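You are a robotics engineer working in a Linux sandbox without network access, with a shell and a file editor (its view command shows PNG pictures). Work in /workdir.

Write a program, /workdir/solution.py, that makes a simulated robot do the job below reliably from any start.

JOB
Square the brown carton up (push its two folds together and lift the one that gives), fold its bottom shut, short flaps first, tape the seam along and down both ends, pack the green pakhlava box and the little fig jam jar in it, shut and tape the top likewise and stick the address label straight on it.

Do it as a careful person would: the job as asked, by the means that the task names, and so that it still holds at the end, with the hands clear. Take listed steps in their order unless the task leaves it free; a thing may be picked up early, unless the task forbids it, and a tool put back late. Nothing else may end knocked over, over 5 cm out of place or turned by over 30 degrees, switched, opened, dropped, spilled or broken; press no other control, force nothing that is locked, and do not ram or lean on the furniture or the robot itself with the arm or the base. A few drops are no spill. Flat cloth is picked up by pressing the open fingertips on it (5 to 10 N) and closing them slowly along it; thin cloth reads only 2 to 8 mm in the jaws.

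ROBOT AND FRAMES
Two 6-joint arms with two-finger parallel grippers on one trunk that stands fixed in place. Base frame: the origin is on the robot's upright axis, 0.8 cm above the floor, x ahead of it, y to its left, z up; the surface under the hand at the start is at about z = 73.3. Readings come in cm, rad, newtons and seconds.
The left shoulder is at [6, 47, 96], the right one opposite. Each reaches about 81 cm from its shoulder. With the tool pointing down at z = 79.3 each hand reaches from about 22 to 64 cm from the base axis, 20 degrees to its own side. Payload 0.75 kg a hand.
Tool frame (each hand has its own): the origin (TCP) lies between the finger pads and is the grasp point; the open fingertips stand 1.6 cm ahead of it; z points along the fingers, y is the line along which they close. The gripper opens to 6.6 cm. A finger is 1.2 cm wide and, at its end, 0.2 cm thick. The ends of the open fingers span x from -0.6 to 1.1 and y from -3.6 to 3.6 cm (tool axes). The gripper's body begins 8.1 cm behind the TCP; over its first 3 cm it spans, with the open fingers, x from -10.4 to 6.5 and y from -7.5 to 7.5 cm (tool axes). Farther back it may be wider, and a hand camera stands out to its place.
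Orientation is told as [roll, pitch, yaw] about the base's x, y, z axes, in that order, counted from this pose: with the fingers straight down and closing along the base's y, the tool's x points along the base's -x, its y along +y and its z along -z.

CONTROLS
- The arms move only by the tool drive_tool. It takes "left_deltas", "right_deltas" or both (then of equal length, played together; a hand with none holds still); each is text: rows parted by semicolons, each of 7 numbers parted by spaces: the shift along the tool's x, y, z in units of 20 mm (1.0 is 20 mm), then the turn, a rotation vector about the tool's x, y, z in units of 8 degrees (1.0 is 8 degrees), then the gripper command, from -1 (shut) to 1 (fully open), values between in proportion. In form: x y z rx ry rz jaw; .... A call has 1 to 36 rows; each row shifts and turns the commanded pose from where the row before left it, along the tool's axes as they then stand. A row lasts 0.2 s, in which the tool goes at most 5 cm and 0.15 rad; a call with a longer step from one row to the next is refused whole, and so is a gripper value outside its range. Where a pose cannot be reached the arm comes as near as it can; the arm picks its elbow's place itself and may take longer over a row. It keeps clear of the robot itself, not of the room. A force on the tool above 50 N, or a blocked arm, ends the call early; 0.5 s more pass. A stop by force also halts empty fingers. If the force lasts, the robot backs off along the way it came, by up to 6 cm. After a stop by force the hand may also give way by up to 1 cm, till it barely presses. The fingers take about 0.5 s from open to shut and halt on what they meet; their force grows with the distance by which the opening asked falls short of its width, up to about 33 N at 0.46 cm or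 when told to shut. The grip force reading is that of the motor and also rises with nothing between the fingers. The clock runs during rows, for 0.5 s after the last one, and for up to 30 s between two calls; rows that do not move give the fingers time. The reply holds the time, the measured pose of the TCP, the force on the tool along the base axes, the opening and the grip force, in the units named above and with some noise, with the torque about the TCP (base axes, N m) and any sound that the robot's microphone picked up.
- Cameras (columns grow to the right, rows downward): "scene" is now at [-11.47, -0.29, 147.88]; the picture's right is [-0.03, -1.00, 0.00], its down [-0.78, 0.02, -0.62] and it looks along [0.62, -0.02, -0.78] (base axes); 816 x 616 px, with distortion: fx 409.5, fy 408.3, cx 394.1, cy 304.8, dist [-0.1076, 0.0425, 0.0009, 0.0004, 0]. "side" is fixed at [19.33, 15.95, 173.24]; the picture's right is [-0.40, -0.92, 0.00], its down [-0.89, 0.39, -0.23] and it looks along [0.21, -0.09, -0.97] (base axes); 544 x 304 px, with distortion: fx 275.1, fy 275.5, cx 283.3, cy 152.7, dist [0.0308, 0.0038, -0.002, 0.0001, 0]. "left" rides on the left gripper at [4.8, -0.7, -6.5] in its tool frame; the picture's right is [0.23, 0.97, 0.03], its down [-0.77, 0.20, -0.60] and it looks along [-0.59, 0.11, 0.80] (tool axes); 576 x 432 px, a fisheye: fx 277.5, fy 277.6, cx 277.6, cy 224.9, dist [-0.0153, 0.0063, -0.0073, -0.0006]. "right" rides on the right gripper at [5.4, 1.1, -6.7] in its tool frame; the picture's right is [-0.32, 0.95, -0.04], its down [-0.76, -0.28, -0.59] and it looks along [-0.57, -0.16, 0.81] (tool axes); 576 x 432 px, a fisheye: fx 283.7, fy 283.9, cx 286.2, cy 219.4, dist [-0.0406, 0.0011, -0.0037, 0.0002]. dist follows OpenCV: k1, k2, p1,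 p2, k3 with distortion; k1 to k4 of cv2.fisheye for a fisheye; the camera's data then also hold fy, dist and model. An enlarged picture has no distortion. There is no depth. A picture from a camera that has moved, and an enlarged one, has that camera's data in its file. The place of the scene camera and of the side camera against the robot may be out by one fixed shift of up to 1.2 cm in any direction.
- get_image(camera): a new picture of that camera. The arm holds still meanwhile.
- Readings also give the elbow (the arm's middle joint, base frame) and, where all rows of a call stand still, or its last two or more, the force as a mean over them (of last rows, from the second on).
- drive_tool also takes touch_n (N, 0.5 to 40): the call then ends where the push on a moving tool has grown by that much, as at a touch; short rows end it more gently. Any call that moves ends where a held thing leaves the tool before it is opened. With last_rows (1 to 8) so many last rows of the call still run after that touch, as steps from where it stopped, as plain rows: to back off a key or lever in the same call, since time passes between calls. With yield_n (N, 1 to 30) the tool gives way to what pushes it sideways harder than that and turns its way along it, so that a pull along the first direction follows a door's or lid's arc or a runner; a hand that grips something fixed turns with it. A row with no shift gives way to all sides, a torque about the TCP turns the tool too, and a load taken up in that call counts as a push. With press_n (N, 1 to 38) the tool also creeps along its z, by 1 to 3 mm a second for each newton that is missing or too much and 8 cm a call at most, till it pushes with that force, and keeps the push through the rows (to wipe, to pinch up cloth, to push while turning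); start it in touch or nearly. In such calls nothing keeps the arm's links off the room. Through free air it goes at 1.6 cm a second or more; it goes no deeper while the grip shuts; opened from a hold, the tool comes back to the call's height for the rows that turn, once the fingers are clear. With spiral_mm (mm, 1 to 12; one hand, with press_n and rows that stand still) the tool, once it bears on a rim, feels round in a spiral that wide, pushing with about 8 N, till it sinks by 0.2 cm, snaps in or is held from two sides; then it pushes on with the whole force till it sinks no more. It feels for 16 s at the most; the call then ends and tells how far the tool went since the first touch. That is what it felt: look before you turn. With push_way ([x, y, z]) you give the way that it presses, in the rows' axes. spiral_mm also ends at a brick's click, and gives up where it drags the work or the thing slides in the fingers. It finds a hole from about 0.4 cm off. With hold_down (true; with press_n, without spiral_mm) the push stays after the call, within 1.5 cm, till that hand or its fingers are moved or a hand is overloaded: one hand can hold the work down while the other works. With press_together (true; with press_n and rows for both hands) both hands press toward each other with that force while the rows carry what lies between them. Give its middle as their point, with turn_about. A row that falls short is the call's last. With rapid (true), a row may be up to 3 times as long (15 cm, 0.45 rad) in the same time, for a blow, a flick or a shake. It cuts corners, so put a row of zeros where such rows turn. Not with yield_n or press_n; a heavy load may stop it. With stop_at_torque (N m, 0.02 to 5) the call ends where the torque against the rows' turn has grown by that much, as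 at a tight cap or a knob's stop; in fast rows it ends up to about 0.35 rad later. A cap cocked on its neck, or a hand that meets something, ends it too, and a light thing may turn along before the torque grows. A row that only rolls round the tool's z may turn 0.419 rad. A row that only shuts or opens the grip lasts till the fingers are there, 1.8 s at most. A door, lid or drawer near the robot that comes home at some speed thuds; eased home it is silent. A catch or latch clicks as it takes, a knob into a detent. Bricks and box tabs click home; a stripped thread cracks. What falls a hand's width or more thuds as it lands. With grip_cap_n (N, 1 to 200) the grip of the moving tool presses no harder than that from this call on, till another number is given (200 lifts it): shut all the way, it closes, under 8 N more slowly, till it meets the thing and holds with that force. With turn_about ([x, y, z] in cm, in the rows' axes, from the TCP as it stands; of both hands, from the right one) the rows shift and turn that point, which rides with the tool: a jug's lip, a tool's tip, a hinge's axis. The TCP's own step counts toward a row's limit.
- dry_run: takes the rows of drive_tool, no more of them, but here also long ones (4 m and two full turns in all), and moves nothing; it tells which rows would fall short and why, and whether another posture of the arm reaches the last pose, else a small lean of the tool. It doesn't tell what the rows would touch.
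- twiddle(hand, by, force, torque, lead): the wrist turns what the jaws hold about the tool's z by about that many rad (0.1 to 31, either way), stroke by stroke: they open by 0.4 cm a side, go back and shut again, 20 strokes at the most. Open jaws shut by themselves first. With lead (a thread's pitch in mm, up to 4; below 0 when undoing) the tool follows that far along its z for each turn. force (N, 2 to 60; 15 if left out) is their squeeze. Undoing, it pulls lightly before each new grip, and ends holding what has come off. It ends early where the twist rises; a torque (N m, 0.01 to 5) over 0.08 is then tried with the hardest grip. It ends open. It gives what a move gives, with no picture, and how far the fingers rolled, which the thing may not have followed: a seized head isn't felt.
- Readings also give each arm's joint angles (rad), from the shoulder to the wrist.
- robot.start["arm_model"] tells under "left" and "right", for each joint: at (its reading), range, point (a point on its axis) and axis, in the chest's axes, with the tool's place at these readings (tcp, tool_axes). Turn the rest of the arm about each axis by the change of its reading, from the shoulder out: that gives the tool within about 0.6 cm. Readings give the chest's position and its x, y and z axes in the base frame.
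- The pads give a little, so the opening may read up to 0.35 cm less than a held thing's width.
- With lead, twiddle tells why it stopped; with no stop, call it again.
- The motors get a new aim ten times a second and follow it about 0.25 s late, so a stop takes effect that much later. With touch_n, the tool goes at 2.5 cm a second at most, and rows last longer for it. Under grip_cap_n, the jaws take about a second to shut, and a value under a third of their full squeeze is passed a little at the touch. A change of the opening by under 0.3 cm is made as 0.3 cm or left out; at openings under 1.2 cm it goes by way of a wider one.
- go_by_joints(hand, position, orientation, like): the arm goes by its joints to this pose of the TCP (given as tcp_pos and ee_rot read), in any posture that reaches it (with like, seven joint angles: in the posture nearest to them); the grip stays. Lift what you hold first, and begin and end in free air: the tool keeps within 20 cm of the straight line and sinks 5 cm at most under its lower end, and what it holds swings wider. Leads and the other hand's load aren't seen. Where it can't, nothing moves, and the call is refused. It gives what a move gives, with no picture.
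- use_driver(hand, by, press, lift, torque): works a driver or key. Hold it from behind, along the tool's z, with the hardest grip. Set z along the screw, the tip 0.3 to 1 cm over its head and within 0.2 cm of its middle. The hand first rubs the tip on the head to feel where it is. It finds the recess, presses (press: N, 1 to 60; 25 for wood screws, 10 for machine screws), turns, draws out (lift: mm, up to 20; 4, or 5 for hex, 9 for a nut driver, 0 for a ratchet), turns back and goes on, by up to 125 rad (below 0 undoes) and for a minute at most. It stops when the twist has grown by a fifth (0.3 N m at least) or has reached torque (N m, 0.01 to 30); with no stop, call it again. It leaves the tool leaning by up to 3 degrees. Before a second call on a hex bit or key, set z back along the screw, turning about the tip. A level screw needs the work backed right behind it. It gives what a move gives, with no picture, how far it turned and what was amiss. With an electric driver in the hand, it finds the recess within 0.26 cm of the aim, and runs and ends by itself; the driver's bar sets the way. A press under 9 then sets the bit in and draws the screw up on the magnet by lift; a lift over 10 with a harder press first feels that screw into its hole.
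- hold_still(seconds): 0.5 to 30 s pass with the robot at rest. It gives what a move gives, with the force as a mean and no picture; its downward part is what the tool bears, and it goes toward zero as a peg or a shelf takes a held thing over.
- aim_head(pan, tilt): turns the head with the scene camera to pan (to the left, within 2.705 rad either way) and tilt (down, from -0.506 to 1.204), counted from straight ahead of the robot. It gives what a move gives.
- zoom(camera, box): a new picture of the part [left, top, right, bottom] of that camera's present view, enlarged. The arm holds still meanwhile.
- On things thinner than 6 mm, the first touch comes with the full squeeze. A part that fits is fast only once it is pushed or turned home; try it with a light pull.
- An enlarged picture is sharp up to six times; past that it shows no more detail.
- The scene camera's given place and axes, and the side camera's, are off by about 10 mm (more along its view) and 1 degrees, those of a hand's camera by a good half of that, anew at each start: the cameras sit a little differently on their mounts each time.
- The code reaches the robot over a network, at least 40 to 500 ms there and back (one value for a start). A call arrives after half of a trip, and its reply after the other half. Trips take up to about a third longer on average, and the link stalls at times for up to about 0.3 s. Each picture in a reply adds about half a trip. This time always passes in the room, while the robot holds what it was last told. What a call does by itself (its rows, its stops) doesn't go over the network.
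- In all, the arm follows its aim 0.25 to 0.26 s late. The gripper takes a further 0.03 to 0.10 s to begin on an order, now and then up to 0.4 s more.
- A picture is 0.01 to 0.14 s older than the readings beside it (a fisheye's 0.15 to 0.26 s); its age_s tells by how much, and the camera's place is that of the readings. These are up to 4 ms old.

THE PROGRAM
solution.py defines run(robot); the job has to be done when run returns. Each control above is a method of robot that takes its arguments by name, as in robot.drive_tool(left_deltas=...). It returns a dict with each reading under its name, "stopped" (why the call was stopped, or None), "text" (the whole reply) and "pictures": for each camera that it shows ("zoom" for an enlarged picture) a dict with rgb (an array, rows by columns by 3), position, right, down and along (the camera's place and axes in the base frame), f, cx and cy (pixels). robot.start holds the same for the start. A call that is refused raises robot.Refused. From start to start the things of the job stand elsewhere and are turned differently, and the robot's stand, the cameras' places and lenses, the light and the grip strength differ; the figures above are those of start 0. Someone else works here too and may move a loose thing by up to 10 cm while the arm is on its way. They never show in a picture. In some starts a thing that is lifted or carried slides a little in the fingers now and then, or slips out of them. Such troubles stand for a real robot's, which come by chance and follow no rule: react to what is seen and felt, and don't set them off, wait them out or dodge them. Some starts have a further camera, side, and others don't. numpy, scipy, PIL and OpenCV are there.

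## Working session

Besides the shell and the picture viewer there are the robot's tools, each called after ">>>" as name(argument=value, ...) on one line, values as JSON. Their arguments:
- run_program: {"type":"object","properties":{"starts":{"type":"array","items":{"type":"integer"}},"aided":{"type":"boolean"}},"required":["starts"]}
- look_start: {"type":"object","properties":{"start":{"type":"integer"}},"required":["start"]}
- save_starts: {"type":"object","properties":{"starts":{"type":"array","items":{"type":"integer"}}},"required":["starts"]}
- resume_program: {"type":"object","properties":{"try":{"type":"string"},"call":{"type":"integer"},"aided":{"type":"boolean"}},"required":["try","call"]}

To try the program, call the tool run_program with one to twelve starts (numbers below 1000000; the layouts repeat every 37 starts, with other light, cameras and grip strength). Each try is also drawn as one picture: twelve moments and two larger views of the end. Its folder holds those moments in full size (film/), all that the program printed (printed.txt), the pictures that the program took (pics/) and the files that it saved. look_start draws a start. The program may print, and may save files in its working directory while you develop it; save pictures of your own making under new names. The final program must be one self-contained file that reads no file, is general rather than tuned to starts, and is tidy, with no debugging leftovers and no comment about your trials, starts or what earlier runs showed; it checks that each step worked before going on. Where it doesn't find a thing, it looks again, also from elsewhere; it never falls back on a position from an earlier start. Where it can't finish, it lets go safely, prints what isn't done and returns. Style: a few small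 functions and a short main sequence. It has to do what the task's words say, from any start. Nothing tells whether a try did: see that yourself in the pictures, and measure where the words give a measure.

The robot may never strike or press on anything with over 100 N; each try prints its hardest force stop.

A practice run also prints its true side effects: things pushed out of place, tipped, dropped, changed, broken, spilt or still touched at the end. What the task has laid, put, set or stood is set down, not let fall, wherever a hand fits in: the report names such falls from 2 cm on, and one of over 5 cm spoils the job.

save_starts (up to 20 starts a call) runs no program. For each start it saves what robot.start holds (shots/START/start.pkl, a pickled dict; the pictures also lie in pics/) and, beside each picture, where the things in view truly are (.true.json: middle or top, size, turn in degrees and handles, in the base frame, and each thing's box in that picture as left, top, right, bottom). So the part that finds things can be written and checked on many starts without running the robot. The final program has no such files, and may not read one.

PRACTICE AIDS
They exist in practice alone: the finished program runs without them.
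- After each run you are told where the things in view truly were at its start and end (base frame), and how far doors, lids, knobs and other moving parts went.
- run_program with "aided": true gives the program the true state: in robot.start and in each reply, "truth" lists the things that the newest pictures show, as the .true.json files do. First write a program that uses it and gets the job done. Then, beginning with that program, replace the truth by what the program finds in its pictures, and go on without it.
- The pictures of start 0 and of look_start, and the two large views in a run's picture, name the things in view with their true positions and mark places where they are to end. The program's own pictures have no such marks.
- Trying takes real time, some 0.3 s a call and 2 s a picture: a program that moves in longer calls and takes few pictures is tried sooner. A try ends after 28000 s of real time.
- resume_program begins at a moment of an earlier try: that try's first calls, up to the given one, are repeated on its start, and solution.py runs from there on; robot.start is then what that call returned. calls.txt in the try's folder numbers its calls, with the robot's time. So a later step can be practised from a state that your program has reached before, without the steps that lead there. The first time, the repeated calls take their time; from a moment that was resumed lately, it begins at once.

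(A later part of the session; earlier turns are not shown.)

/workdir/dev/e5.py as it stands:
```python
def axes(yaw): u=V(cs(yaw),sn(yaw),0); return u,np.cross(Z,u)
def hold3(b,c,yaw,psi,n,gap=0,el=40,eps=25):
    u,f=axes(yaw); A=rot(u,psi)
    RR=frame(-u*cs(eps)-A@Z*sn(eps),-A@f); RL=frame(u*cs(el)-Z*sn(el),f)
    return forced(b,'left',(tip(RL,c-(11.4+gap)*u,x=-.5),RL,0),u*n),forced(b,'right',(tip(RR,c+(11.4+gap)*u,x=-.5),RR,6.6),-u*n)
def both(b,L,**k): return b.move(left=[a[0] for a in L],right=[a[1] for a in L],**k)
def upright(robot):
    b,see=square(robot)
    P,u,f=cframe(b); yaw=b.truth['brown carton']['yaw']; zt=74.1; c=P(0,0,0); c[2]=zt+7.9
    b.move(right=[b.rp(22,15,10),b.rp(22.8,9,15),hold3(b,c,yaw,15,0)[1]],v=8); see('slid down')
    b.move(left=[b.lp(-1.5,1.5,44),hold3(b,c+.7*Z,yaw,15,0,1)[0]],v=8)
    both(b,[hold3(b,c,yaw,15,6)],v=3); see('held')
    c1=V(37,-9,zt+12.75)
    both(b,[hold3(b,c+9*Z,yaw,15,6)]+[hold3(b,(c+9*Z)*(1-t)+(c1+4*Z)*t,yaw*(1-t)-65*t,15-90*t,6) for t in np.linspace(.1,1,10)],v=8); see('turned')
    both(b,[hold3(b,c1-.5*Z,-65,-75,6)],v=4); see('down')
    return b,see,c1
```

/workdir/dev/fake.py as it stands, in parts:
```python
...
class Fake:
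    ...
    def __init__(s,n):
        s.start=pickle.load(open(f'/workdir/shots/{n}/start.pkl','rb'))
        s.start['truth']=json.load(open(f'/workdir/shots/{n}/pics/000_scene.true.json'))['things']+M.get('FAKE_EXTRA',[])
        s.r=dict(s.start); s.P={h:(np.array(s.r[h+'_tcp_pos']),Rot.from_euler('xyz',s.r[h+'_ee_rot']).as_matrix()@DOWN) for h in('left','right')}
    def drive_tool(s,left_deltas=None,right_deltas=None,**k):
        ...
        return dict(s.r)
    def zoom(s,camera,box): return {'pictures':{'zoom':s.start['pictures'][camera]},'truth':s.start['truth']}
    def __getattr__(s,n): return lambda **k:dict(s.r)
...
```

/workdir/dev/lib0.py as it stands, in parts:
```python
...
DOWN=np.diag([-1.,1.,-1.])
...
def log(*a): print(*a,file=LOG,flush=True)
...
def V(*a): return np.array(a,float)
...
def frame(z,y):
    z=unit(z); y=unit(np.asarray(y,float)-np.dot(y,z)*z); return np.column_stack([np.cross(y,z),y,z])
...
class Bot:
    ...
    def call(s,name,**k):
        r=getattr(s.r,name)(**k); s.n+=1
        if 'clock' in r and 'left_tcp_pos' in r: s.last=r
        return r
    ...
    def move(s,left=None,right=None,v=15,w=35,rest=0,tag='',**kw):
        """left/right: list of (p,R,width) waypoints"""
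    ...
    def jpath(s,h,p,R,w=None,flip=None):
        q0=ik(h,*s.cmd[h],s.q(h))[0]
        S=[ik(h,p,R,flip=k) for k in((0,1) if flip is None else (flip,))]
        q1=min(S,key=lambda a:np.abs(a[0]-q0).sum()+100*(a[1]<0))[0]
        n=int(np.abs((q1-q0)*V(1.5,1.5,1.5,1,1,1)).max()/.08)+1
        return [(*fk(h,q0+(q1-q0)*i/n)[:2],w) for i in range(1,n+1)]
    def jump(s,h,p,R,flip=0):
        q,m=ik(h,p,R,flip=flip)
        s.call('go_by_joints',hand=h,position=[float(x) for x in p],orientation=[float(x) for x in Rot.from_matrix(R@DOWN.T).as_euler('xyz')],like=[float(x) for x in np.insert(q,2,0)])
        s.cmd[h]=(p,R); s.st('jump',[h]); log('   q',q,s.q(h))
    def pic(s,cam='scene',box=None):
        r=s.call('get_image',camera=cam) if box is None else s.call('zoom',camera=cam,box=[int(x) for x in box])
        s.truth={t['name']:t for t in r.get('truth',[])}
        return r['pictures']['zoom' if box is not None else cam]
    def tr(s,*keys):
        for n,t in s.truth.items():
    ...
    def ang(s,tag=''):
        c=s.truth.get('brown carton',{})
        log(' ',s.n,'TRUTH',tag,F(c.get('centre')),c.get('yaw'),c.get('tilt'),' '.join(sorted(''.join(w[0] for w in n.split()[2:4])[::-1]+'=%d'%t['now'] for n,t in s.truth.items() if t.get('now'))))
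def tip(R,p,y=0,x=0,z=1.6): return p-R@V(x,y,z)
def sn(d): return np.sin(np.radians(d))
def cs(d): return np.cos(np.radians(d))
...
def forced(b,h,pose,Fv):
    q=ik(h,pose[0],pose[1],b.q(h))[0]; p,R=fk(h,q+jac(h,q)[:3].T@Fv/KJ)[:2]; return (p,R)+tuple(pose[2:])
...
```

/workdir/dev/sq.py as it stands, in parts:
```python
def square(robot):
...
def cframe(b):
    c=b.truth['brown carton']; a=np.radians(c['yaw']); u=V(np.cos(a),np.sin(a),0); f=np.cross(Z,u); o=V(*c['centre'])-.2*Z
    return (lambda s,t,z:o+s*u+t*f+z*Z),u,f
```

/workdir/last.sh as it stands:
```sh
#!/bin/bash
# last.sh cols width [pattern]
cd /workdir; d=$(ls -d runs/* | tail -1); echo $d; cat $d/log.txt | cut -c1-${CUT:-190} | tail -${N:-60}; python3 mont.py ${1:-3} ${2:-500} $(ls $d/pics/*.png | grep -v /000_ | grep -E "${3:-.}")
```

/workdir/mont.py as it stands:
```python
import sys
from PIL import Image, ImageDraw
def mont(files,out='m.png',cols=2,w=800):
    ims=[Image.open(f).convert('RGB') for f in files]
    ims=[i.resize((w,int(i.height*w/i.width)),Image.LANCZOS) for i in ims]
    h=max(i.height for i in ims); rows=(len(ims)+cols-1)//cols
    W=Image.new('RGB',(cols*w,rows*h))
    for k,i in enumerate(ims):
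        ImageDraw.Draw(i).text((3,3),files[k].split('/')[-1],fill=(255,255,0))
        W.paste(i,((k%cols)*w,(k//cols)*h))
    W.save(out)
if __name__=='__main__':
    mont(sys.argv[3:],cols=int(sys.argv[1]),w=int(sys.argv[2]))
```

```bash
cd /workdir && N=26 CUT=110 ./last.sh 4 390 '/0(1[4-9]|[2-9].)_'
```

```text
runs/021_start3
  9 TRUTH 20 38.2,-7.4,75.1 -72.0 3 wb=170 wl=9
10  l p 34.4,4.0,76.1 e 0.4,0.1,0.6 F -4,8,11 w 2.93
10  r p 41.8,-19.3,90.3 e 0.4,-0.1,0.2 F 6,0,5 w 2.91
  11 TRUTH 92 38.5,-7.5,74.7 -72.0 2 tf=0 wb=87 wl=93 wr=93
12  l p 33.0,4.4,77.8 e -0.2,0.5,-0.8 F -1,2,-4 w 2.93
13  l p 33.0,4.4,77.8 e -0.2,0.4,-0.7 F -1,1,-4 w 2.93
13  r p 41.2,-19.9,88.0 e 0.2,0.1,0.4 F 1,-0,4 w 2.93
  14 TRUTH placed 37.8,-6.3,77.3 -73.0 16 tf=0 wb=118 wl=61 wr=61
15  l p 32.8,3.5,78.4 e -0.2,0.7,-1.3 F -0,2,-5 w 2.93
15  r p 40.2,-18.8,87.8 e 0.4,-0.2,0.3 F -0,-1,2 w 2.93
  16 TRUTH held 37.9,-5.7,79.0 -72.0 25 tf=0 wb=137 wl=43 wr=43
17  l p 34.7,5.7,87.9 e -0.4,0.3,-1.2 F -0,0,-6 w 2.93
17  r p 36.3,-17.7,97.0 e 0.2,0.0,-0.4 F 8,2,-1 w 2.93
  18 TRUTH lifted 35.4,-4.4,80.1 -83.0 32 tf=0 wb=134 wl=45 wr=45
19  l p 32.9,6.3,93.0 e 0.0,-0.2,-0.5 F 5,-5,-8 w 2.93
19  r p 41.8,-17.2,93.8 e 0.2,0.0,0.4 F 2,-1,1 w 2.94
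  20 TRUTH turned 37.7,-5.0,79.2 -71.0 26 tf=0 wb=122 wl=57 wr=57
21  l p 32.8,6.4,88.3 e -0.2,-0.1,0.2 F -4,3,5 w 2.93
21  r p 41.6,-17.1,88.1 e 0.1,0.1,0.3 F -5,-3,4 w 2.93
  22 TRUTH down 36.8,-2.1,76.6 -71.0 12 tf=0 wb=118 wl=61 wr=61
23  l p 32.8,5.1,89.2 e -0.2,0.4,-1.2 F -2,3,-4 w 6.59
23  r p 42.2,-16.4,89.5 e 0.4,-0.7,-0.6 F 1,-6,-3 w 6.54
  24 TRUTH 30 37.0,-1.0,78.5 -68.0 23 tf=0 wb=127 wl=52 wr=52
25  l p 33.9,3.3,90.2 e 0.7,0.6,0.4 F -5,11,4 w 6.57
25  r p 43.4,-15.9,89.1 e 1.7,-2.0,-0.4 F 0,-8,-1 w 6.54
  26 TRUTH 60 36.8,0.9,79.8 -64.0 30 tf=0 wb=144 wl=35 wr=35
```

View /workdir/m.png

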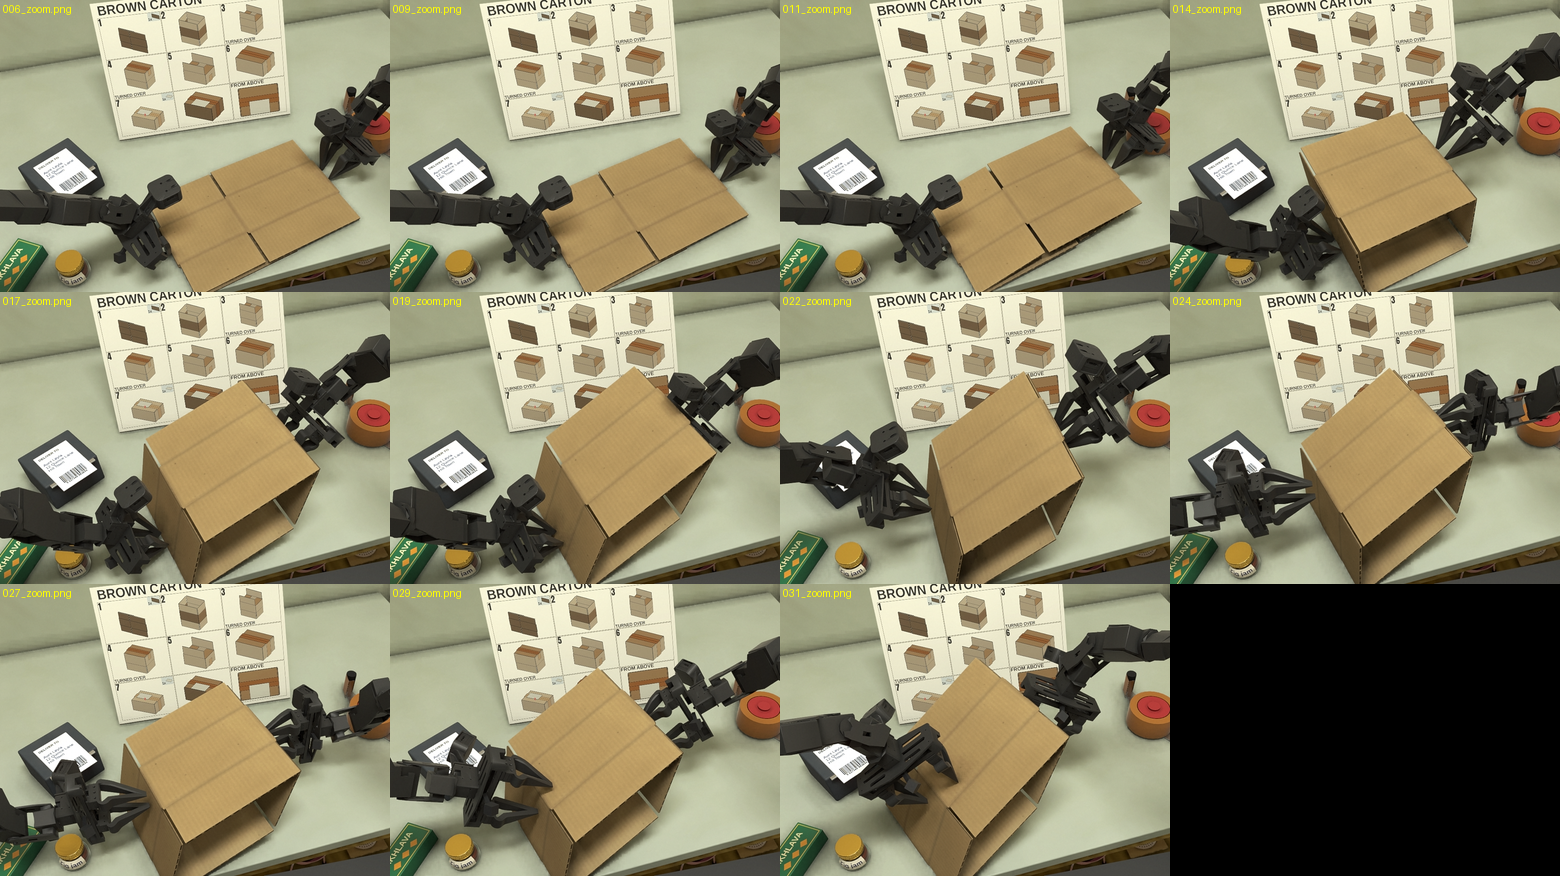

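```bash
cd /workdir
cat > dev/e10.py <<'E'
def prefold(robot):
    b,see=square(robot)
    P,u,f=cframe(b)
    def push(k,phi,r=5,z=7):
        be=np.interp(phi,[0,90,135],[10,45,60]); d=k*u*cs(be)+f*sn(be); R=frame(d*cs(25)-Z*sn(25),np.cross(Z,d))
        return tip(R,P(k*(-11.2+r*sn(phi)),-4.65-r*cs(phi),z)),R,0
    def top(h,k,z,n=0,s=4):
        R=frame(k*u*cs(65)-Z*sn(65),k*f); return forced(b,h,(tip(R,P(-k*s,0,15.8+z),x=.5),R,6),-Z*n)
    J=dict(v=24,w=40)
    b.move(left=[b.lp(-5,6,44),b.lp(-5,19,55),top('left',1,4)],v=20); b.move(left=top('left',1,0,12),v=6); see('left on top')
    b.move(right=b.rp(28,17,40)); b.move(right=b.jpath('right',*push(-1,-35,z=9),flip=1),**J)
    for h,k in(('right',-1),('left',1)):
        P,u,f=cframe(b)
        for end in(70,110):
            A=list(np.arange(0,end+1,10))
            b.move(**{h:[push(k,a) for a in A]},v=6); see('at %d'%end)
            b.move(**{h:[push(k,a) for a in A[::-2]+[-30]]},v=10,rest=3); see('back')
        if k<0:
            b.move(right=b.jpath('right',*top('right',-1,5,s=20),flip=0),**J); b.move(right=top('right',-1,4,s=9)); b.move(right=top('right',-1,0,18,s=9),v=6); see('right on top')
            b.move(left=[top('left',1,4),top('left',1,5,s=22)]); b.move(left=b.jpath('left',*push(1,-35,z=9),flip=1),**J)
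    b.move(right=top('right',-1,4,s=9),rest=5); see('released')
    return b,see
def run(robot): prefold(robot)
E
cat dev/lib0.py dev/sq.py dev/e10.py > solution.py; python3 dev/fake.py 3
```

```text
fast joint  left 3 [ 0.85  0.33  2.15  1.75  0.28 -2.06] [ 0.86  0.24  2.1   1.11  0.29 -1.4 ]
fake ok
```

>>> run_program(starts=[3], aided=true)

```text
start 3: the program ran to its end; ended at 77 s after 40 calls; force stops 0; side effects: none; picture: runs/022_start3/film.png
truly, at the start (base frame, cm): brown carton middle [39.1, -11.7, 74.3], turned -72.0 degrees; green pakhlava box middle [34.1, 31.5, 75.9], turned -30.0 degrees; brown carton inside top [34.8, -13.1, 82.0], turned -72.0 degrees; little fig jam jar middle [32.5, 20.8, 76.7], turned -97.0 degrees; address label middle [51.8, 21.5, 81.7], turned -56.0 degrees; brown carton left bottom flap middle [29.9, -10.9, 75.0], turned to 0.0 degrees (shut 90.0, open 0.0); brown carton left wall middle [38.0, -8.4, 75.0], turned to 2.0 degrees (shut 90.0, open 0.0); brown carton front bottom flap middle [30.6, -14.4, 74.3], turned to 0.0 degrees (shut 90.0, open 0.0); brown carton left top flap middle [46.1, -5.8, 75.0], turned to 0.0 degrees (shut 90.0, open 0.0); brown carton front top flap middle [47.5, -9.0, 74.3], turned to 0.0 degrees (shut 90.0, open 0.0); brown carton back bottom flap middle [35.2, -28.7, 75.2], turned to 0.0 degrees (shut 90.0, open 0.0); brown carton back wall middle [43.6, -26.0, 75.2], turned to 178.0 degrees (shut 90.0, open 0.0); label feeder middle [54.0, 22.9, 77.9], turned -56.0 degrees; brown carton back top flap middle [52.1, -23.3, 75.2], turned to 0.0 degrees (shut 90.0, open 0.0)
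truly, at the end (base frame, cm): brown carton middle [39.9, -6.3, 74.3], turned -75.0 degrees; green pakhlava box middle [34.1, 31.5, 75.9], turned -30.0 degrees; brown carton inside top [35.6, -7.4, 82.0], turned -75.0 degrees; little fig jam jar middle [32.5, 20.8, 76.7], turned -97.0 degrees; address label middle [51.8, 21.5, 81.7], turned -56.0 degrees; brown carton left bottom flap middle [32.6, -0.8, 81.9], turned to 74.3 degrees (shut 90.0, open 0.0); brown carton back wall middle [40.1, -7.0, 89.7], turned to 92.7 degrees (shut 90.0, open 0.0); brown carton left wall middle [37.2, 4.2, 82.0], turned to 87.3 degrees (shut 90.0, open 0.0); brown carton right wall middle [42.8, -17.5, 82.0], turned to 87.3 degrees (shut 90.0, open 0.0); brown carton back bottom flap middle [31.5, -9.2, 89.7], turned to -0.3 degrees (shut 90.0, open 0.0); brown carton back top flap middle [48.7, -4.7, 89.7], turned to 0.0 degrees (shut 90.0, open 0.0); brown carton front bottom flap middle [31.3, -8.5, 74.3], turned to 0.1 degrees (shut 90.0, open 0.0); brown carton right bottom flap middle [35.2, -16.4, 82.1], turned to 50.7 degrees (shut 90.0, open 0.0); brown carton right top flap middle [51.0, -15.3, 82.0], turned to -0.0 degrees (shut 90.0, open 0.0); brown carton left top flap middle [45.4, 6.3, 82.0], turned to 0.0 degrees (shut 90.0, open 0.0); brown carton front top flap middle [48.5, -4.1, 74.4], turned to 1.0 degrees (shut 90.0, open 0.0)
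truly, parts that move: brown carton left bottom flap turns from 90 (shut) to 0 (open) degrees: 0 at the start, 0 to 82 on the way, 74.3 at the end; brown carton left wall turns from 90 (shut) to 0 (open) degrees: 2 at the start, 2 to 93 on the way, 87.3 at the end; brown carton front bottom flap turns from 90 (shut) to 0 (open) degrees: 0 at the start, 0 to 0.1 on the way, 0.1 at the end; brown carton left top flap turns from 90 (shut) to 0 (open) degrees: 0 at the start, 0 to 0 on the way, 0 at the end; brown carton front top flap turns from 90 (shut) to 0 (open) degrees: 0 at the start, 0 to 1 on the way, 1 at the end; brown carton back bottom flap turns from 90 (shut) to 0 (open) degrees: 0 at the start, -0.3 to 0.2 on the way, -0.3 at the end; brown carton back wall turns from 90 (shut) to 0 (open) degrees: 178 at the start, 87 to 178 on the way, 92.7 at the end; brown carton back top flap turns from 90 (shut) to 0 (open) degrees: 0 at the start, 0 to 0 on the way, 0 at the end
```

```bash
cd /workdir && N=60 CUT=130 ./last.sh 4 390 'pics/0(1[5-9]|[2-9].)_' | grep -E "TRUTH|TEXT"
```

```text
  5 TRUTH slid 37.9,-7.4,74.5 -73.0 1 wb=178 wl=2
  7 TRUTH 2 38.1,-7.2,74.4 -72.0 0 wb=177 wl=2
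  9 TRUTH 20 38.2,-7.4,75.1 -72.0 3 wb=170 wl=9
  11 TRUTH 92 38.4,-7.5,74.7 -72.0 2 tf=0 wb=87 wl=93 wr=93
  14 TRUTH left on top 38.2,-7.3,74.4 -72.0 0 bf=0 tf=0 wb=90 wl=89 wr=89
  18 TRUTH at 70 38.3,-7.3,74.3 -72.0 0 bf=0 br=71 tf=0 wb=91 wl=88 wr=88
  20 TRUTH back 38.3,-7.3,74.3 -72.0 0 bf=0 br=34 tf=0 wb=91 wl=88 wr=88
  22 TRUTH at 110 38.7,-7.3,74.4 -70.0 0 bb=0 bf=0 tf=0 wb=91 wl=89 wr=89
  24 TRUTH back 38.7,-7.3,74.3 -70.0 0 bf=0 br=50 tf=0 wb=91 wl=88 wr=88
  28 TRUTH right on top 38.7,-7.2,74.4 -70.0 0 bf=0 br=50 tf=0 wb=91 wl=89 wr=89
  32 TRUTH at 70 38.8,-7.2,74.4 -69.0 1 bf=0 bl=59 br=50 tf=1 wb=92 wl=87 wr=87
   TEXT ["left hand out of reach, approached as far as the arm can: row 9 (row 9: the arm would meet the robot's body; short by 1.
  34 TRUTH back 38.9,-7.2,74.3 -69.0 0 bf=0 bl=27 br=50 tf=1 wb=90 wl=89 wr=89
  36 TRUTH at 110 39.9,-6.3,74.3 -75.0 0 bb=0 bf=0 bl=82 br=50 tf=1 wb=92 wl=87 wr=87
  38 TRUTH back 39.9,-6.3,74.3 -75.0 0 bb=0 bf=0 bl=78 br=50 tf=1 wb=92 wl=87 wr=87
  40 TRUTH released 39.9,-6.3,74.3 -75.0 0 bb=0 bf=0 bl=74 br=50 tf=1 wb=92 wl=87 wr=87
```

View /workdir/m.png

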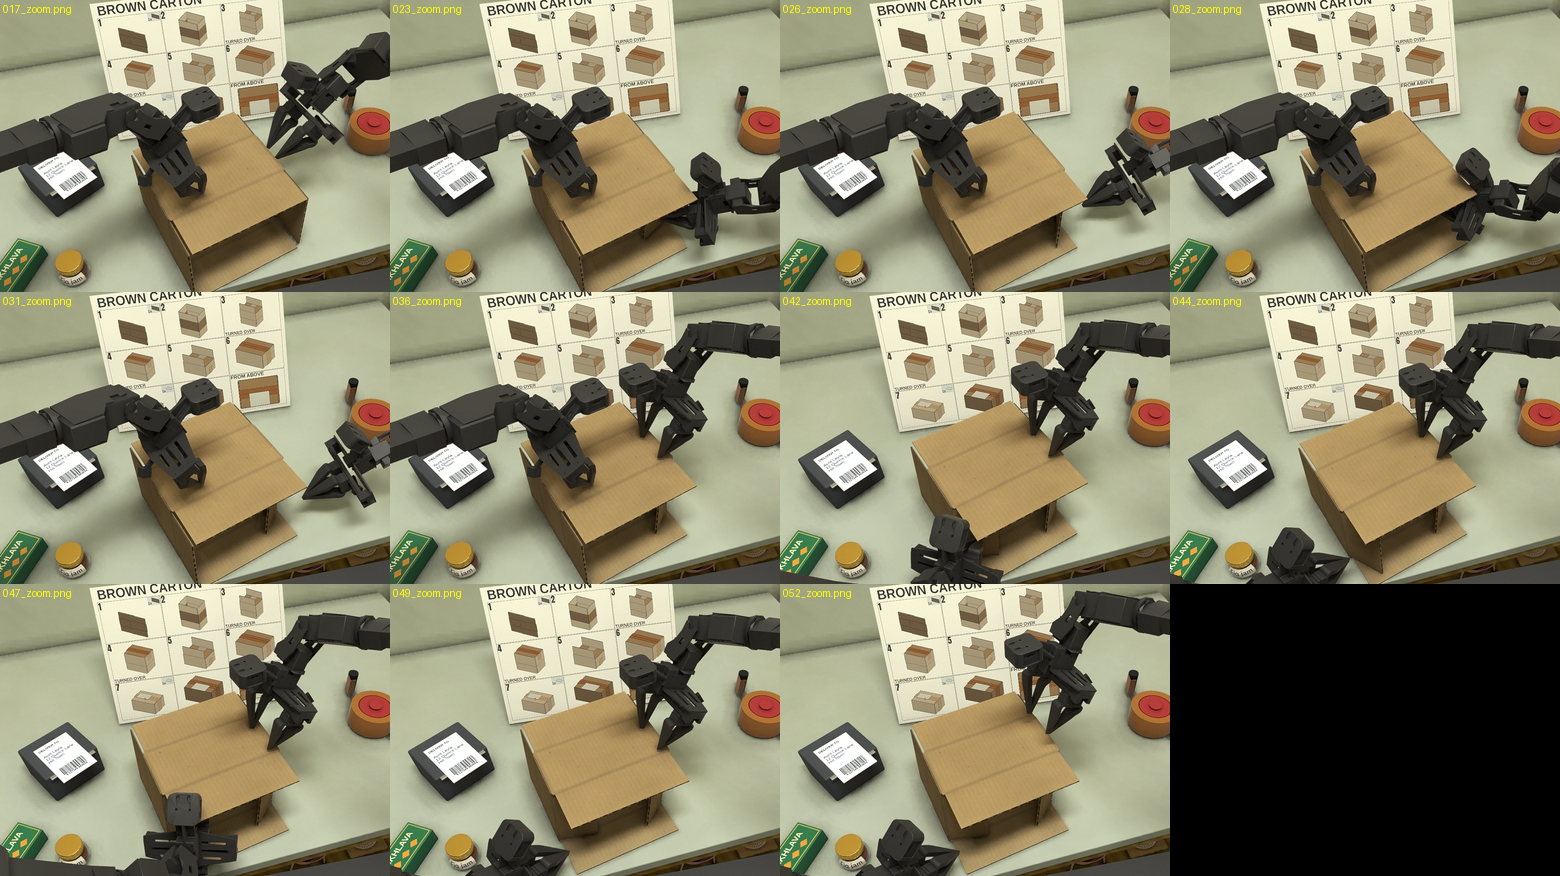

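```bash
cd /workdir
tail -2 runs/022_start3/calls.txt | cut -c1-200
cat > dev/e11.py <<'E'
def run(robot):
    b=Bot(robot)
    def see(tag): b.pic('scene',[200,130,500,355]); b.ang(tag)
    see('start'); P,u,f=cframe(b); yaw=b.truth['brown carton']['yaw']; zt=74.1; c=P(0,0,0); c[2]=zt+7.9
    log(b.call('dry_run',left_deltas='0 0 -1 0 0 0 0')['text'])
    H=lambda *a,**k:hold3(b,*a,el=20,eps=15,**k)
    L,R=H(c+4*Z,yaw,15,0,4)
    b.jump('left',*L[:2],flip=1); log(b.last['text'][:300]); b.move(right=(b.cmd['right'][0]+12*u,)); b.jump('right',*R[:2],flip=1); log(b.last['clock']); see('near')
    both(b,[H(c,yaw,15,0,2),H(c,yaw,15,9)],v=4); see('held')
    c1=V(40,-7,zt+12.75); y1=-80
    both(b,[H(c+9*Z,yaw,15,9)]+[H((c+9*Z)*(1-t)+(c1+4*Z)*t,yaw*(1-t)+y1*t,15-90*t,9) for t in np.linspace(.1,1,10)],v=8); see('turned')
    both(b,[H(c1-1.*Z,y1,-75,9)],v=4); see('down')
    both(b,[H(c1,y1,-75,0,4)],v=6); see('released')
E
cat dev/lib0.py dev/sq.py dev/e5.py dev/e11.py > solution.py; python3 dev/fake.py 3
```

```text
39 77.3 s drive_tool
40 77.4 s zoom
fast joint  left 0 [0.9  0.23 1.45 0.   1.48 0.89] [ 0.84  0.52  2.16 -0.55 -0.81  0.25]
UNREACHABLE  right 0 [ 44.29 -27.62  85.27] [0.01 0.74 1.74 1.24 1.51 3.51] -0.5478047803690487Traceback (most recent call last):
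  File "/workdir/dev/fake.py", line 23, in <module>
    try: M['run'](Fake(sys.argv[1])); print('fake ok')
         ~~~~~~~~^^^^^^^^^^^^^^^^^^^
  File "/workdir/solution.py", line 208, in run
    both(b,[H(c,yaw,15,0,2),H(c,yaw,15,9)],v=4); see('held')
    ~~~~^^^^^^^^^^^^^^^^^^^^^^^^^^^^^^^^^^^^^^^
  File "/workdir/solution.py", line 189, in both
    def both(b,L,**k): return b.move(left=[a[0] for a in L],right=[a[1] for a in L],**k)
                              ~~~~~~^^^^^^^^^^^^^^^^^^^^^^^^^^^^^^^^^^^^^^^^^^^^^^^^^^^^
  File "/workdir/solution.py", line 73, in move
    if m<0: log('UNREACHABLE',tag,h,i,p,q2,m); raise SystemError('reach')
                                               ^^^^^^^^^^^^^^^^^^^^^^^^^^
SystemError: reach
```

```bash
cd /workdir && python3 - <<'E'
s=open('dev/fake.py').read()
s=s.replace("    def zoom(","""    def go_by_joints(s,hand,position,orientation,like):
        h=hand; s.P[h]=np.array(position),Rot.from_euler('xyz',orientation).as_matrix()@DOWN
        s.r.update({h+'_tcp_pos':position,h+'_ee_rot':orientation,h+'_joint angles':like}); return dict(s.r)
    def zoom(""")
open('dev/fake.py','w').write(s)
E
python3 dev/fake.py 3 2>&1 | tail -3
```

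```text
fake ok
```

>>> resume_program(try="022_start3", call=39, aided=true)

```text
start 3: the program ran to its end; ended at 98 s after 14 calls; force stops 0; side effects: none; picture: runs/023_start3/film.png
truly, at the start (base frame, cm): brown carton middle [39.1, -11.7, 74.3], turned -72.0 degrees; green pakhlava box middle [34.1, 31.5, 75.9], turned -30.0 degrees; brown carton inside top [34.8, -13.1, 82.0], turned -72.0 degrees; little fig jam jar middle [32.5, 20.8, 76.7], turned -97.0 degrees; address label middle [51.8, 21.5, 81.7], turned -56.0 degrees; brown carton left bottom flap middle [29.9, -10.9, 75.0], turned to 0.0 degrees (shut 90.0, open 0.0); brown carton left wall middle [38.0, -8.4, 75.0], turned to 2.0 degrees (shut 90.0, open 0.0); brown carton front bottom flap middle [30.6, -14.4, 74.3], turned to 0.0 degrees (shut 90.0, open 0.0); brown carton left top flap middle [46.1, -5.8, 75.0], turned to 0.0 degrees (shut 90.0, open 0.0); brown carton front top flap middle [47.5, -9.0, 74.3], turned to 0.0 degrees (shut 90.0, open 0.0); brown carton back bottom flap middle [35.2, -28.7, 75.2], turned to 0.0 degrees (shut 90.0, open 0.0); brown carton back wall middle [43.6, -26.0, 75.2], turned to 178.0 degrees (shut 90.0, open 0.0); label feeder middle [54.0, 22.9, 77.9], turned -56.0 degrees; brown carton back top flap middle [52.1, -23.3, 75.2], turned to 0.0 degrees (shut 90.0, open 0.0)
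truly, at the end (base frame, cm): brown carton middle [31.9, -8.3, 86.8], turned -72.0 degrees; green pakhlava box middle [34.1, 31.5, 75.9], turned -30.0 degrees; brown carton inside top [39.2, -5.9, 91.3], turned -72.0 degrees; little fig jam jar middle [32.5, 20.8, 76.7], turned -97.0 degrees; address label middle [51.8, 21.5, 81.7], turned -56.0 degrees; brown carton left wall middle [36.0, 3.9, 86.8], turned to 83.7 degrees (shut 90.0, open 0.0); brown carton right wall middle [42.8, -17.4, 86.8], turned to 83.7 degrees (shut 90.0, open 0.0); brown carton right top flap middle [42.8, -17.4, 78.3], turned to -0.0 degrees (shut 90.0, open 0.0); brown carton left top flap middle [36.0, 3.9, 78.3], turned to 0.0 degrees (shut 90.0, open 0.0); brown carton left bottom flap middle [36.6, 1.0, 93.9], turned to 51.7 degrees (shut 90.0, open 0.0); brown carton right bottom flap middle [42.2, -14.5, 93.9], turned to 50.5 degrees (shut 90.0, open 0.0); brown carton back wall middle [46.9, -5.2, 86.8], turned to 96.3 degrees (shut 90.0, open 0.0); brown carton back top flap middle [46.8, -5.2, 77.9], turned to 1.6 degrees (shut 90.0, open 0.0); brown carton front top flap middle [31.9, -8.3, 77.9], turned to 0.4 degrees (shut 90.0, open 0.0); brown carton back bottom flap middle [47.2, -5.1, 95.7], turned to -3.9 degrees (shut 90.0, open 0.0); brown carton front bottom flap middle [31.6, -8.4, 95.7], turned to -4.2 degrees (shut 90.0, open 0.0)
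truly, parts that move: brown carton left bottom flap turns from 90 (shut) to 0 (open) degrees: 0 at the start, 0 to 82 on the way, 51.7 at the end; brown carton left wall turns from 90 (shut) to 0 (open) degrees: 2 at the start, 2 to 93 on the way, 83.7 at the end; brown carton front bottom flap turns from 90 (shut) to 0 (open) degrees: 0 at the start, -4.9 to 0.1 on the way, -4.2 at the end; brown carton left top flap turns from 90 (shut) to 0 (open) degrees: 0 at the start, 0 to 0 on the way, 0 at the end; brown carton front top flap turns from 90 (shut) to 0 (open) degrees: 0 at the start, -0.1 to 1 on the way, 0.4 at the end; brown carton back bottom flap turns from 90 (shut) to 0 (open) degrees: 0 at the start, -4.6 to 0.2 on the way, -3.9 at the end; brown carton back wall turns from 90 (shut) to 0 (open) degrees: 178 at the start, 87 to 178 on the way, 96.3 at the end; brown carton back top flap turns from 90 (shut) to 0 (open) degrees: 0 at the start, 0 to 2.1 on the way, 1.6 at the end
```

```bash
cd /workdir && N=60 CUT=230 ./last.sh 3 450
```

```text
runs/023_start3
  1 TRUTH start 39.9,-6.3,74.3 -75.0 0 bb=0 bf=0 bl=74 br=50 tf=1 wb=92 wl=87 wr=87
left hand would fall short: row 1 (row 1: the arm would meet the robot's body; short by 1.9 cm and 0.0 rad; no clear posture reaches the last pose from here; it does with the tool turned by [-0.052, 0.087, -0.244] rad about the ba
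3 jump l p 35.4,10.3,84.8 e -0.1,0.1,-1.3 F 5,-3,-8 w 0.0
   q [ 0.65  0.46  2.26 -0.82 -0.91  0.32] [ 0.65  0.48  2.26 -0.82 -0.89  0.33]
clock: 79.5
left_tcp_pos: [35.36, 10.33, 84.76]
left_ee_rot: [-0.038, -1.192, -1.271]
left_ft_force: [4.9, -3.3, -7.7]
left_wrist_torque: [0.13, 0.04, 0.11]
left_gripper_width: 0.0
left_grasp_force: 25.1
left_joint angles: [0.651, 0.483, 0.0, 2.258, -0.819, -0.894, 0.325]
left_elbow: [21.3, 35.3, 11
4  r p 45.2,-27.4,94.9 e 0.4,0.0,-0.1 F 10,2,-2 w 6.04
5 jump r p 44.3,-22.7,85.7 e -0.0,0.1,-0.3 F 1,2,3 w 6.04
   q [ 0.12  0.71  1.78 -1.78 -1.41  0.39] [ 0.13  0.72  1.78 -1.78 -1.4   0.38]
85.1
  6 TRUTH near 39.9,-6.3,74.3 -75.0 0 bb=0 bf=0 bl=74 br=50 tf=1 wb=92 wl=87 wr=87
7  l p 35.9,6.2,81.8 e 0.0,1.0,-1.0 F -7,11,5 w 0.0
7  r p 42.2,-18.3,81.5 e 0.6,-1.4,-0.6 F -1,-8,3 w 6.44
  8 TRUTH held 39.5,-5.5,74.4 -74.0 0 bb=0 bf=0 bl=52 br=50 tf=1 wb=93 wl=86 wr=86
9  l p 36.9,5.7,90.3 e 0.3,1.1,-1.2 F -8,12,3 w 0.0
9  r p 41.4,-19.4,90.0 e 0.5,-1.4,-0.8 F -5,-9,3 w 6.44
  10 TRUTH turned 31.7,-8.4,89.2 -72.0 90 bb=-4 bf=-4 bl=51 br=50 tf=1 wb=96 wl=83 wr=83
11  l p 36.9,5.7,85.5 e 0.3,1.1,-1.0 F -6,10,4 w 0.0
11  r p 41.8,-19.4,85.9 e 0.9,-1.4,0.1 F -4,-9,8 w 6.52
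  12 TRUTH down 31.9,-8.3,86.8 -72.0 90 bb=-4 bf=-4 bl=51 br=50 tb=2 tf=0 wb=96 wl=83 wr=83
13  l p 36.9,10.0,85.5 e -0.1,0.2,-1.4 F 6,-4,-6 w 0.0
13  r p 42.6,-23.8,85.7 e -0.3,0.1,-1.1 F -0,0,-1 w 6.44
  14 TRUTH released 31.9,-8.3,86.8 -72.0 90 bb=-3 bf=-4 bl=51 br=50 tb=1 tf=0 wb=96 wl=83 wr=83
```

View /workdir/m.png

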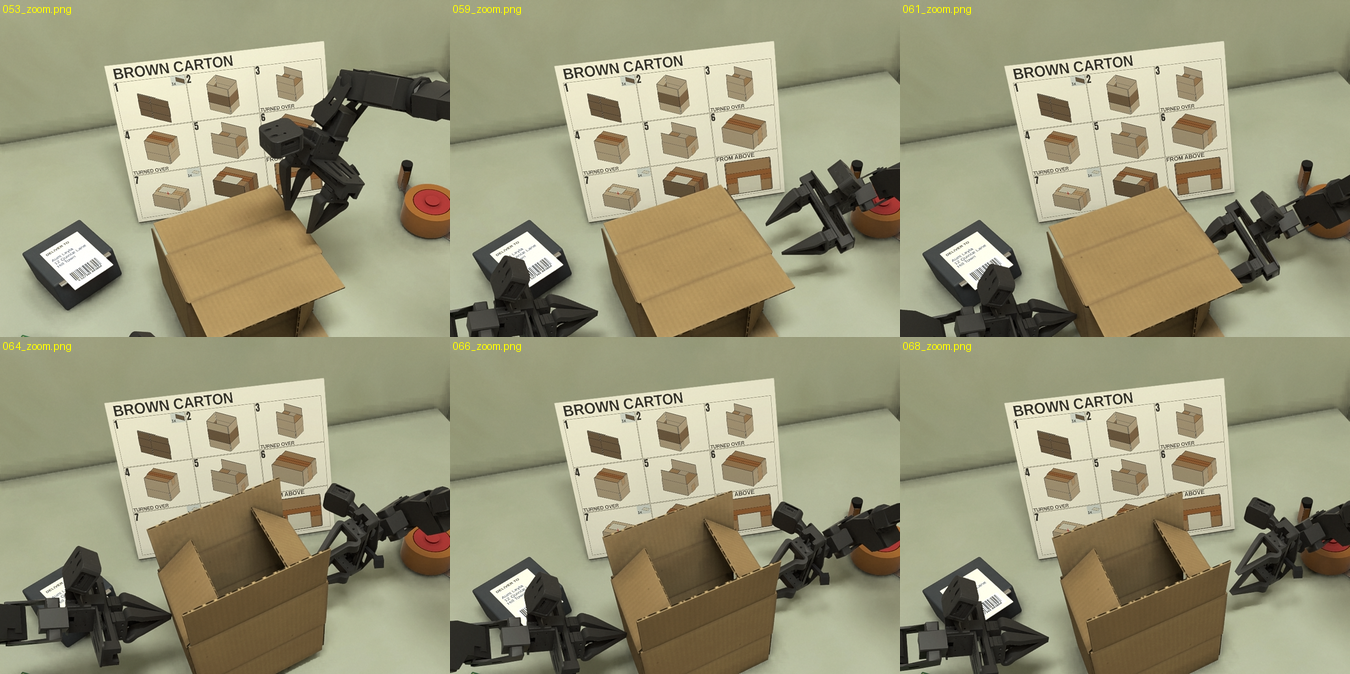

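```bash
cd /workdir
tail -2 runs/023_start3/calls.txt
cat > dev/up.py <<'E'
def setup(robot):
    b=Bot(robot)
    def see(tag): b.pic('scene',[210,160,490,370]); b.ang(tag)
    see('start'); return b,see
def uframe(b):
    """origin: middle of the carton at the top of its walls"""
    c=b.truth['brown carton']; u,f=axes(c['yaw']); th=[t['now'] for n,t in b.truth.items() if n.endswith(('left wall','right wall'))]+[90]
    o=V(*c['centre'])+7.7*f+7.5*cs(th[0])*u+5.05*Z
    return (lambda s,t,z:o+s*u+t*f+z*Z),u,f
def axes(yaw): u=V(cs(yaw),sn(yaw),0); return u,np.cross(Z,u)
def both(b,L,**k): return b.move(left=[a[0] for a in L],right=[a[1] for a in L],**k)
E
cat > dev/e12.py <<'E'
def run(robot):
    b,see=setup(robot); P,u,f=uframe(b)
    def sh(phi,r=4.2,up=0):
        out=[]
        for k in(1,-1):
            R=frame(k*u*cs(52)-Z*sn(52),k*f); out.append((tip(R,P(k*(-11.2+r*sn(phi)),0,-.3+r*cs(phi)+up)),R,0))
        return out
    b.move(left=(b.cmd['left'][0]+12*Z,),right=(b.cmd['right'][0]+12*Z,))
    L,R=sh(30,up=4); b.jump('left',*L[:2]); b.jump('right',*R[:2])
    for end,dwell in((95,0),(135,0),(135,30)):
        both(b,[sh(a) for a in np.arange(45,end+1,10)],v=5); see('at %d'%end)
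        if dwell: b.call('hold_still',seconds=dwell)
        both(b,[sh(90),sh(30,up=2)],v=8,rest=4); see('back')
E
cat dev/lib0.py dev/up.py dev/e12.py > solution.py
```

```text
52 98.0 s drive_tool
53 98.1 s zoom
```

>>> resume_program(try="023_start3", call=52, aided=true)

```text
start 3: the program crashed; ended at 98 s after 1 calls; force stops 0; side effects: none; picture: runs/024_start3/film.png
truly, at the start (base frame, cm): brown carton middle [39.1, -11.7, 74.3], turned -72.0 degrees; green pakhlava box middle [34.1, 31.5, 75.9], turned -30.0 degrees; brown carton inside top [34.8, -13.1, 82.0], turned -72.0 degrees; little fig jam jar middle [32.5, 20.8, 76.7], turned -97.0 degrees; address label middle [51.8, 21.5, 81.7], turned -56.0 degrees; brown carton left bottom flap middle [29.9, -10.9, 75.0], turned to 0.0 degrees (shut 90.0, open 0.0); brown carton left wall middle [38.0, -8.4, 75.0], turned to 2.0 degrees (shut 90.0, open 0.0); brown carton front bottom flap middle [30.6, -14.4, 74.3], turned to 0.0 degrees (shut 90.0, open 0.0); brown carton left top flap middle [46.1, -5.8, 75.0], turned to 0.0 degrees (shut 90.0, open 0.0); brown carton front top flap middle [47.5, -9.0, 74.3], turned to 0.0 degrees (shut 90.0, open 0.0); brown carton back bottom flap middle [35.2, -28.7, 75.2], turned to 0.0 degrees (shut 90.0, open 0.0); brown carton back wall middle [43.6, -26.0, 75.2], turned to 178.0 degrees (shut 90.0, open 0.0); label feeder middle [54.0, 22.9, 77.9], turned -56.0 degrees; brown carton back top flap middle [52.1, -23.3, 75.2], turned to 0.0 degrees (shut 90.0, open 0.0)
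truly, at the end (base frame, cm): brown carton middle [31.6, -8.4, 86.8], turned -72.0 degrees; green pakhlava box middle [34.1, 31.5, 75.9], turned -30.0 degrees; brown carton inside top [38.9, -6.0, 91.3], turned -72.0 degrees; little fig jam jar middle [32.5, 20.8, 76.7], turned -97.0 degrees; address label middle [51.8, 21.5, 81.7], turned -56.0 degrees; brown carton right wall middle [42.6, -17.4, 86.8], turned to 83.3 degrees (shut 90.0, open 0.0); brown carton left wall middle [35.6, 3.8, 86.8], turned to 83.3 degrees (shut 90.0, open 0.0); brown carton right top flap middle [42.6, -17.4, 78.3], turned to -0.0 degrees (shut 90.0, open 0.0); brown carton left top flap middle [35.6, 3.8, 78.3], turned to 0.0 degrees (shut 90.0, open 0.0); brown carton left bottom flap middle [36.2, 1.0, 94.0], turned to 49.6 degrees (shut 90.0, open 0.0); brown carton right bottom flap middle [42.0, -14.5, 93.9], turned to 50.5 degrees (shut 90.0, open 0.0); brown carton back wall middle [46.6, -5.2, 86.8], turned to 96.7 degrees (shut 90.0, open 0.0); brown carton back top flap middle [46.5, -5.2, 77.9], turned to 1.4 degrees (shut 90.0, open 0.0); brown carton back bottom flap middle [46.9, -5.1, 95.7], turned to -4.5 degrees (shut 90.0, open 0.0); brown carton front top flap middle [31.6, -8.4, 77.9], turned to 0.4 degrees (shut 90.0, open 0.0); brown carton front bottom flap middle [31.3, -8.5, 95.7], turned to -4.3 degrees (shut 90.0, open 0.0)
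truly, parts that move: brown carton left bottom flap turns from 90 (shut) to 0 (open) degrees: 0 at the start, 0 to 74.3 on the way, 49.6 at the end; brown carton left wall turns from 90 (shut) to 0 (open) degrees: 2 at the start, 2 to 87.3 on the way, 83.3 at the end; brown carton front bottom flap turns from 90 (shut) to 0 (open) degrees: 0 at the start, -5.1 to 0.1 on the way, -4.3 at the end; brown carton left top flap turns from 90 (shut) to 0 (open) degrees: 0 at the start, 0 to 0 on the way, 0 at the end; brown carton front top flap turns from 90 (shut) to 0 (open) degrees: 0 at the start, -0.3 to 1 on the way, 0.4 at the end; brown carton back bottom flap turns from 90 (shut) to 0 (open) degrees: 0 at the start, -5.3 to 0 on the way, -4.5 at the end; brown carton back wall turns from 90 (shut) to 0 (open) degrees: 178 at the start, 92.7 to 178 on the way, 96.7 at the end; brown carton back top flap turns from 90 (shut) to 0 (open) degrees: 0 at the start, 0 to 2.2 on the way, 1.4 at the end
Traceback (most recent call last):
  File "solution.py", line 175, in run
    b.move(left=(b.cmd['left'][0]+12*Z,),right=(b.cmd['right'][0]+12*Z,))
    ~~~~~~^^^^^^^^^^^^^^^^^^^^^^^^^^^^^^^^^^^^^^^^^^^^^^^^^^^^^^^^^^^^^^^
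  File "solution.py", line 73, in move
    if m<0: log('UNREACHABLE',tag,h,i,p,q2,m); raise SystemError('reach')
                                               ^^^^^^^^^^^^^^^^^^^^^^^^^^
SystemError: reach
```

```bash
cd /workdir && N=60 CUT=150 ./last.sh 4 390
```

```text
runs/024_start3
  1 TRUTH start 31.6,-8.4,86.8 -72.0 90 bb=-4 bf=-4 bl=49 br=50 tb=1 tf=0 wb=96 wl=83 wr=83
UNREACHABLE  right 2 [ 42.59 -23.77  94.57] [ 0.11  0.65  1.66 -1.84 -1.75  2.14] -0.011446410616181124
```

View /workdir/m.png

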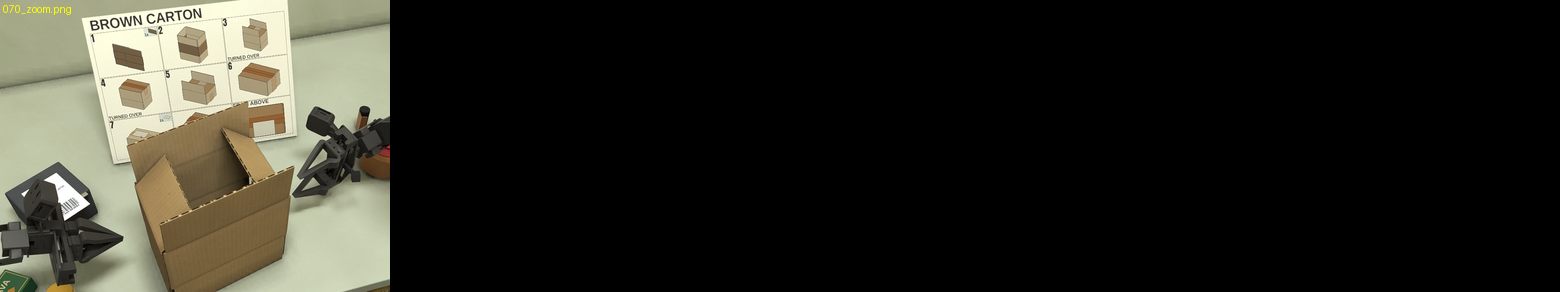

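```bash
cd /workdir && python3 - <<'E'
s=open('dev/e12.py').read()
s=s.replace("b.move(left=(b.cmd['left'][0]+12*Z,),right=(b.cmd['right'][0]+12*Z,))","b.move(left=(b.cmd['left'][0]+8*Z,),right=(b.cmd['right'][0]+8*Z+5*u,))")
open('dev/e12.py','w').write(s)
s=open('dev/lib0.py').read()
s=s.replace("        s.truth={t['name']:t for t in r.get('truth',[])}\n","        s.truth={t['name']:t for t in r.get('truth',[])}\n        pickle.dump({**s.last,'pictures':None,'truth':r.get('truth',[])},open('state%d.pkl'%s.n,'wb'))\n")
open('dev/lib0.py','w').write(s)
s=open('dev/fake.py').read()
s=s.replace("        s.r=dict(s.start);","        if len(sys.argv)>2: s.start={**pickle.load(open('/workdir/'+sys.argv[2],'rb')),'pictures':s.start['pictures']}\n        s.r=dict(s.start);")
open('dev/fake.py','w').write(s)
E
cat dev/lib0.py dev/up.py dev/e12.py > solution.py
```

```text
(no output)
```

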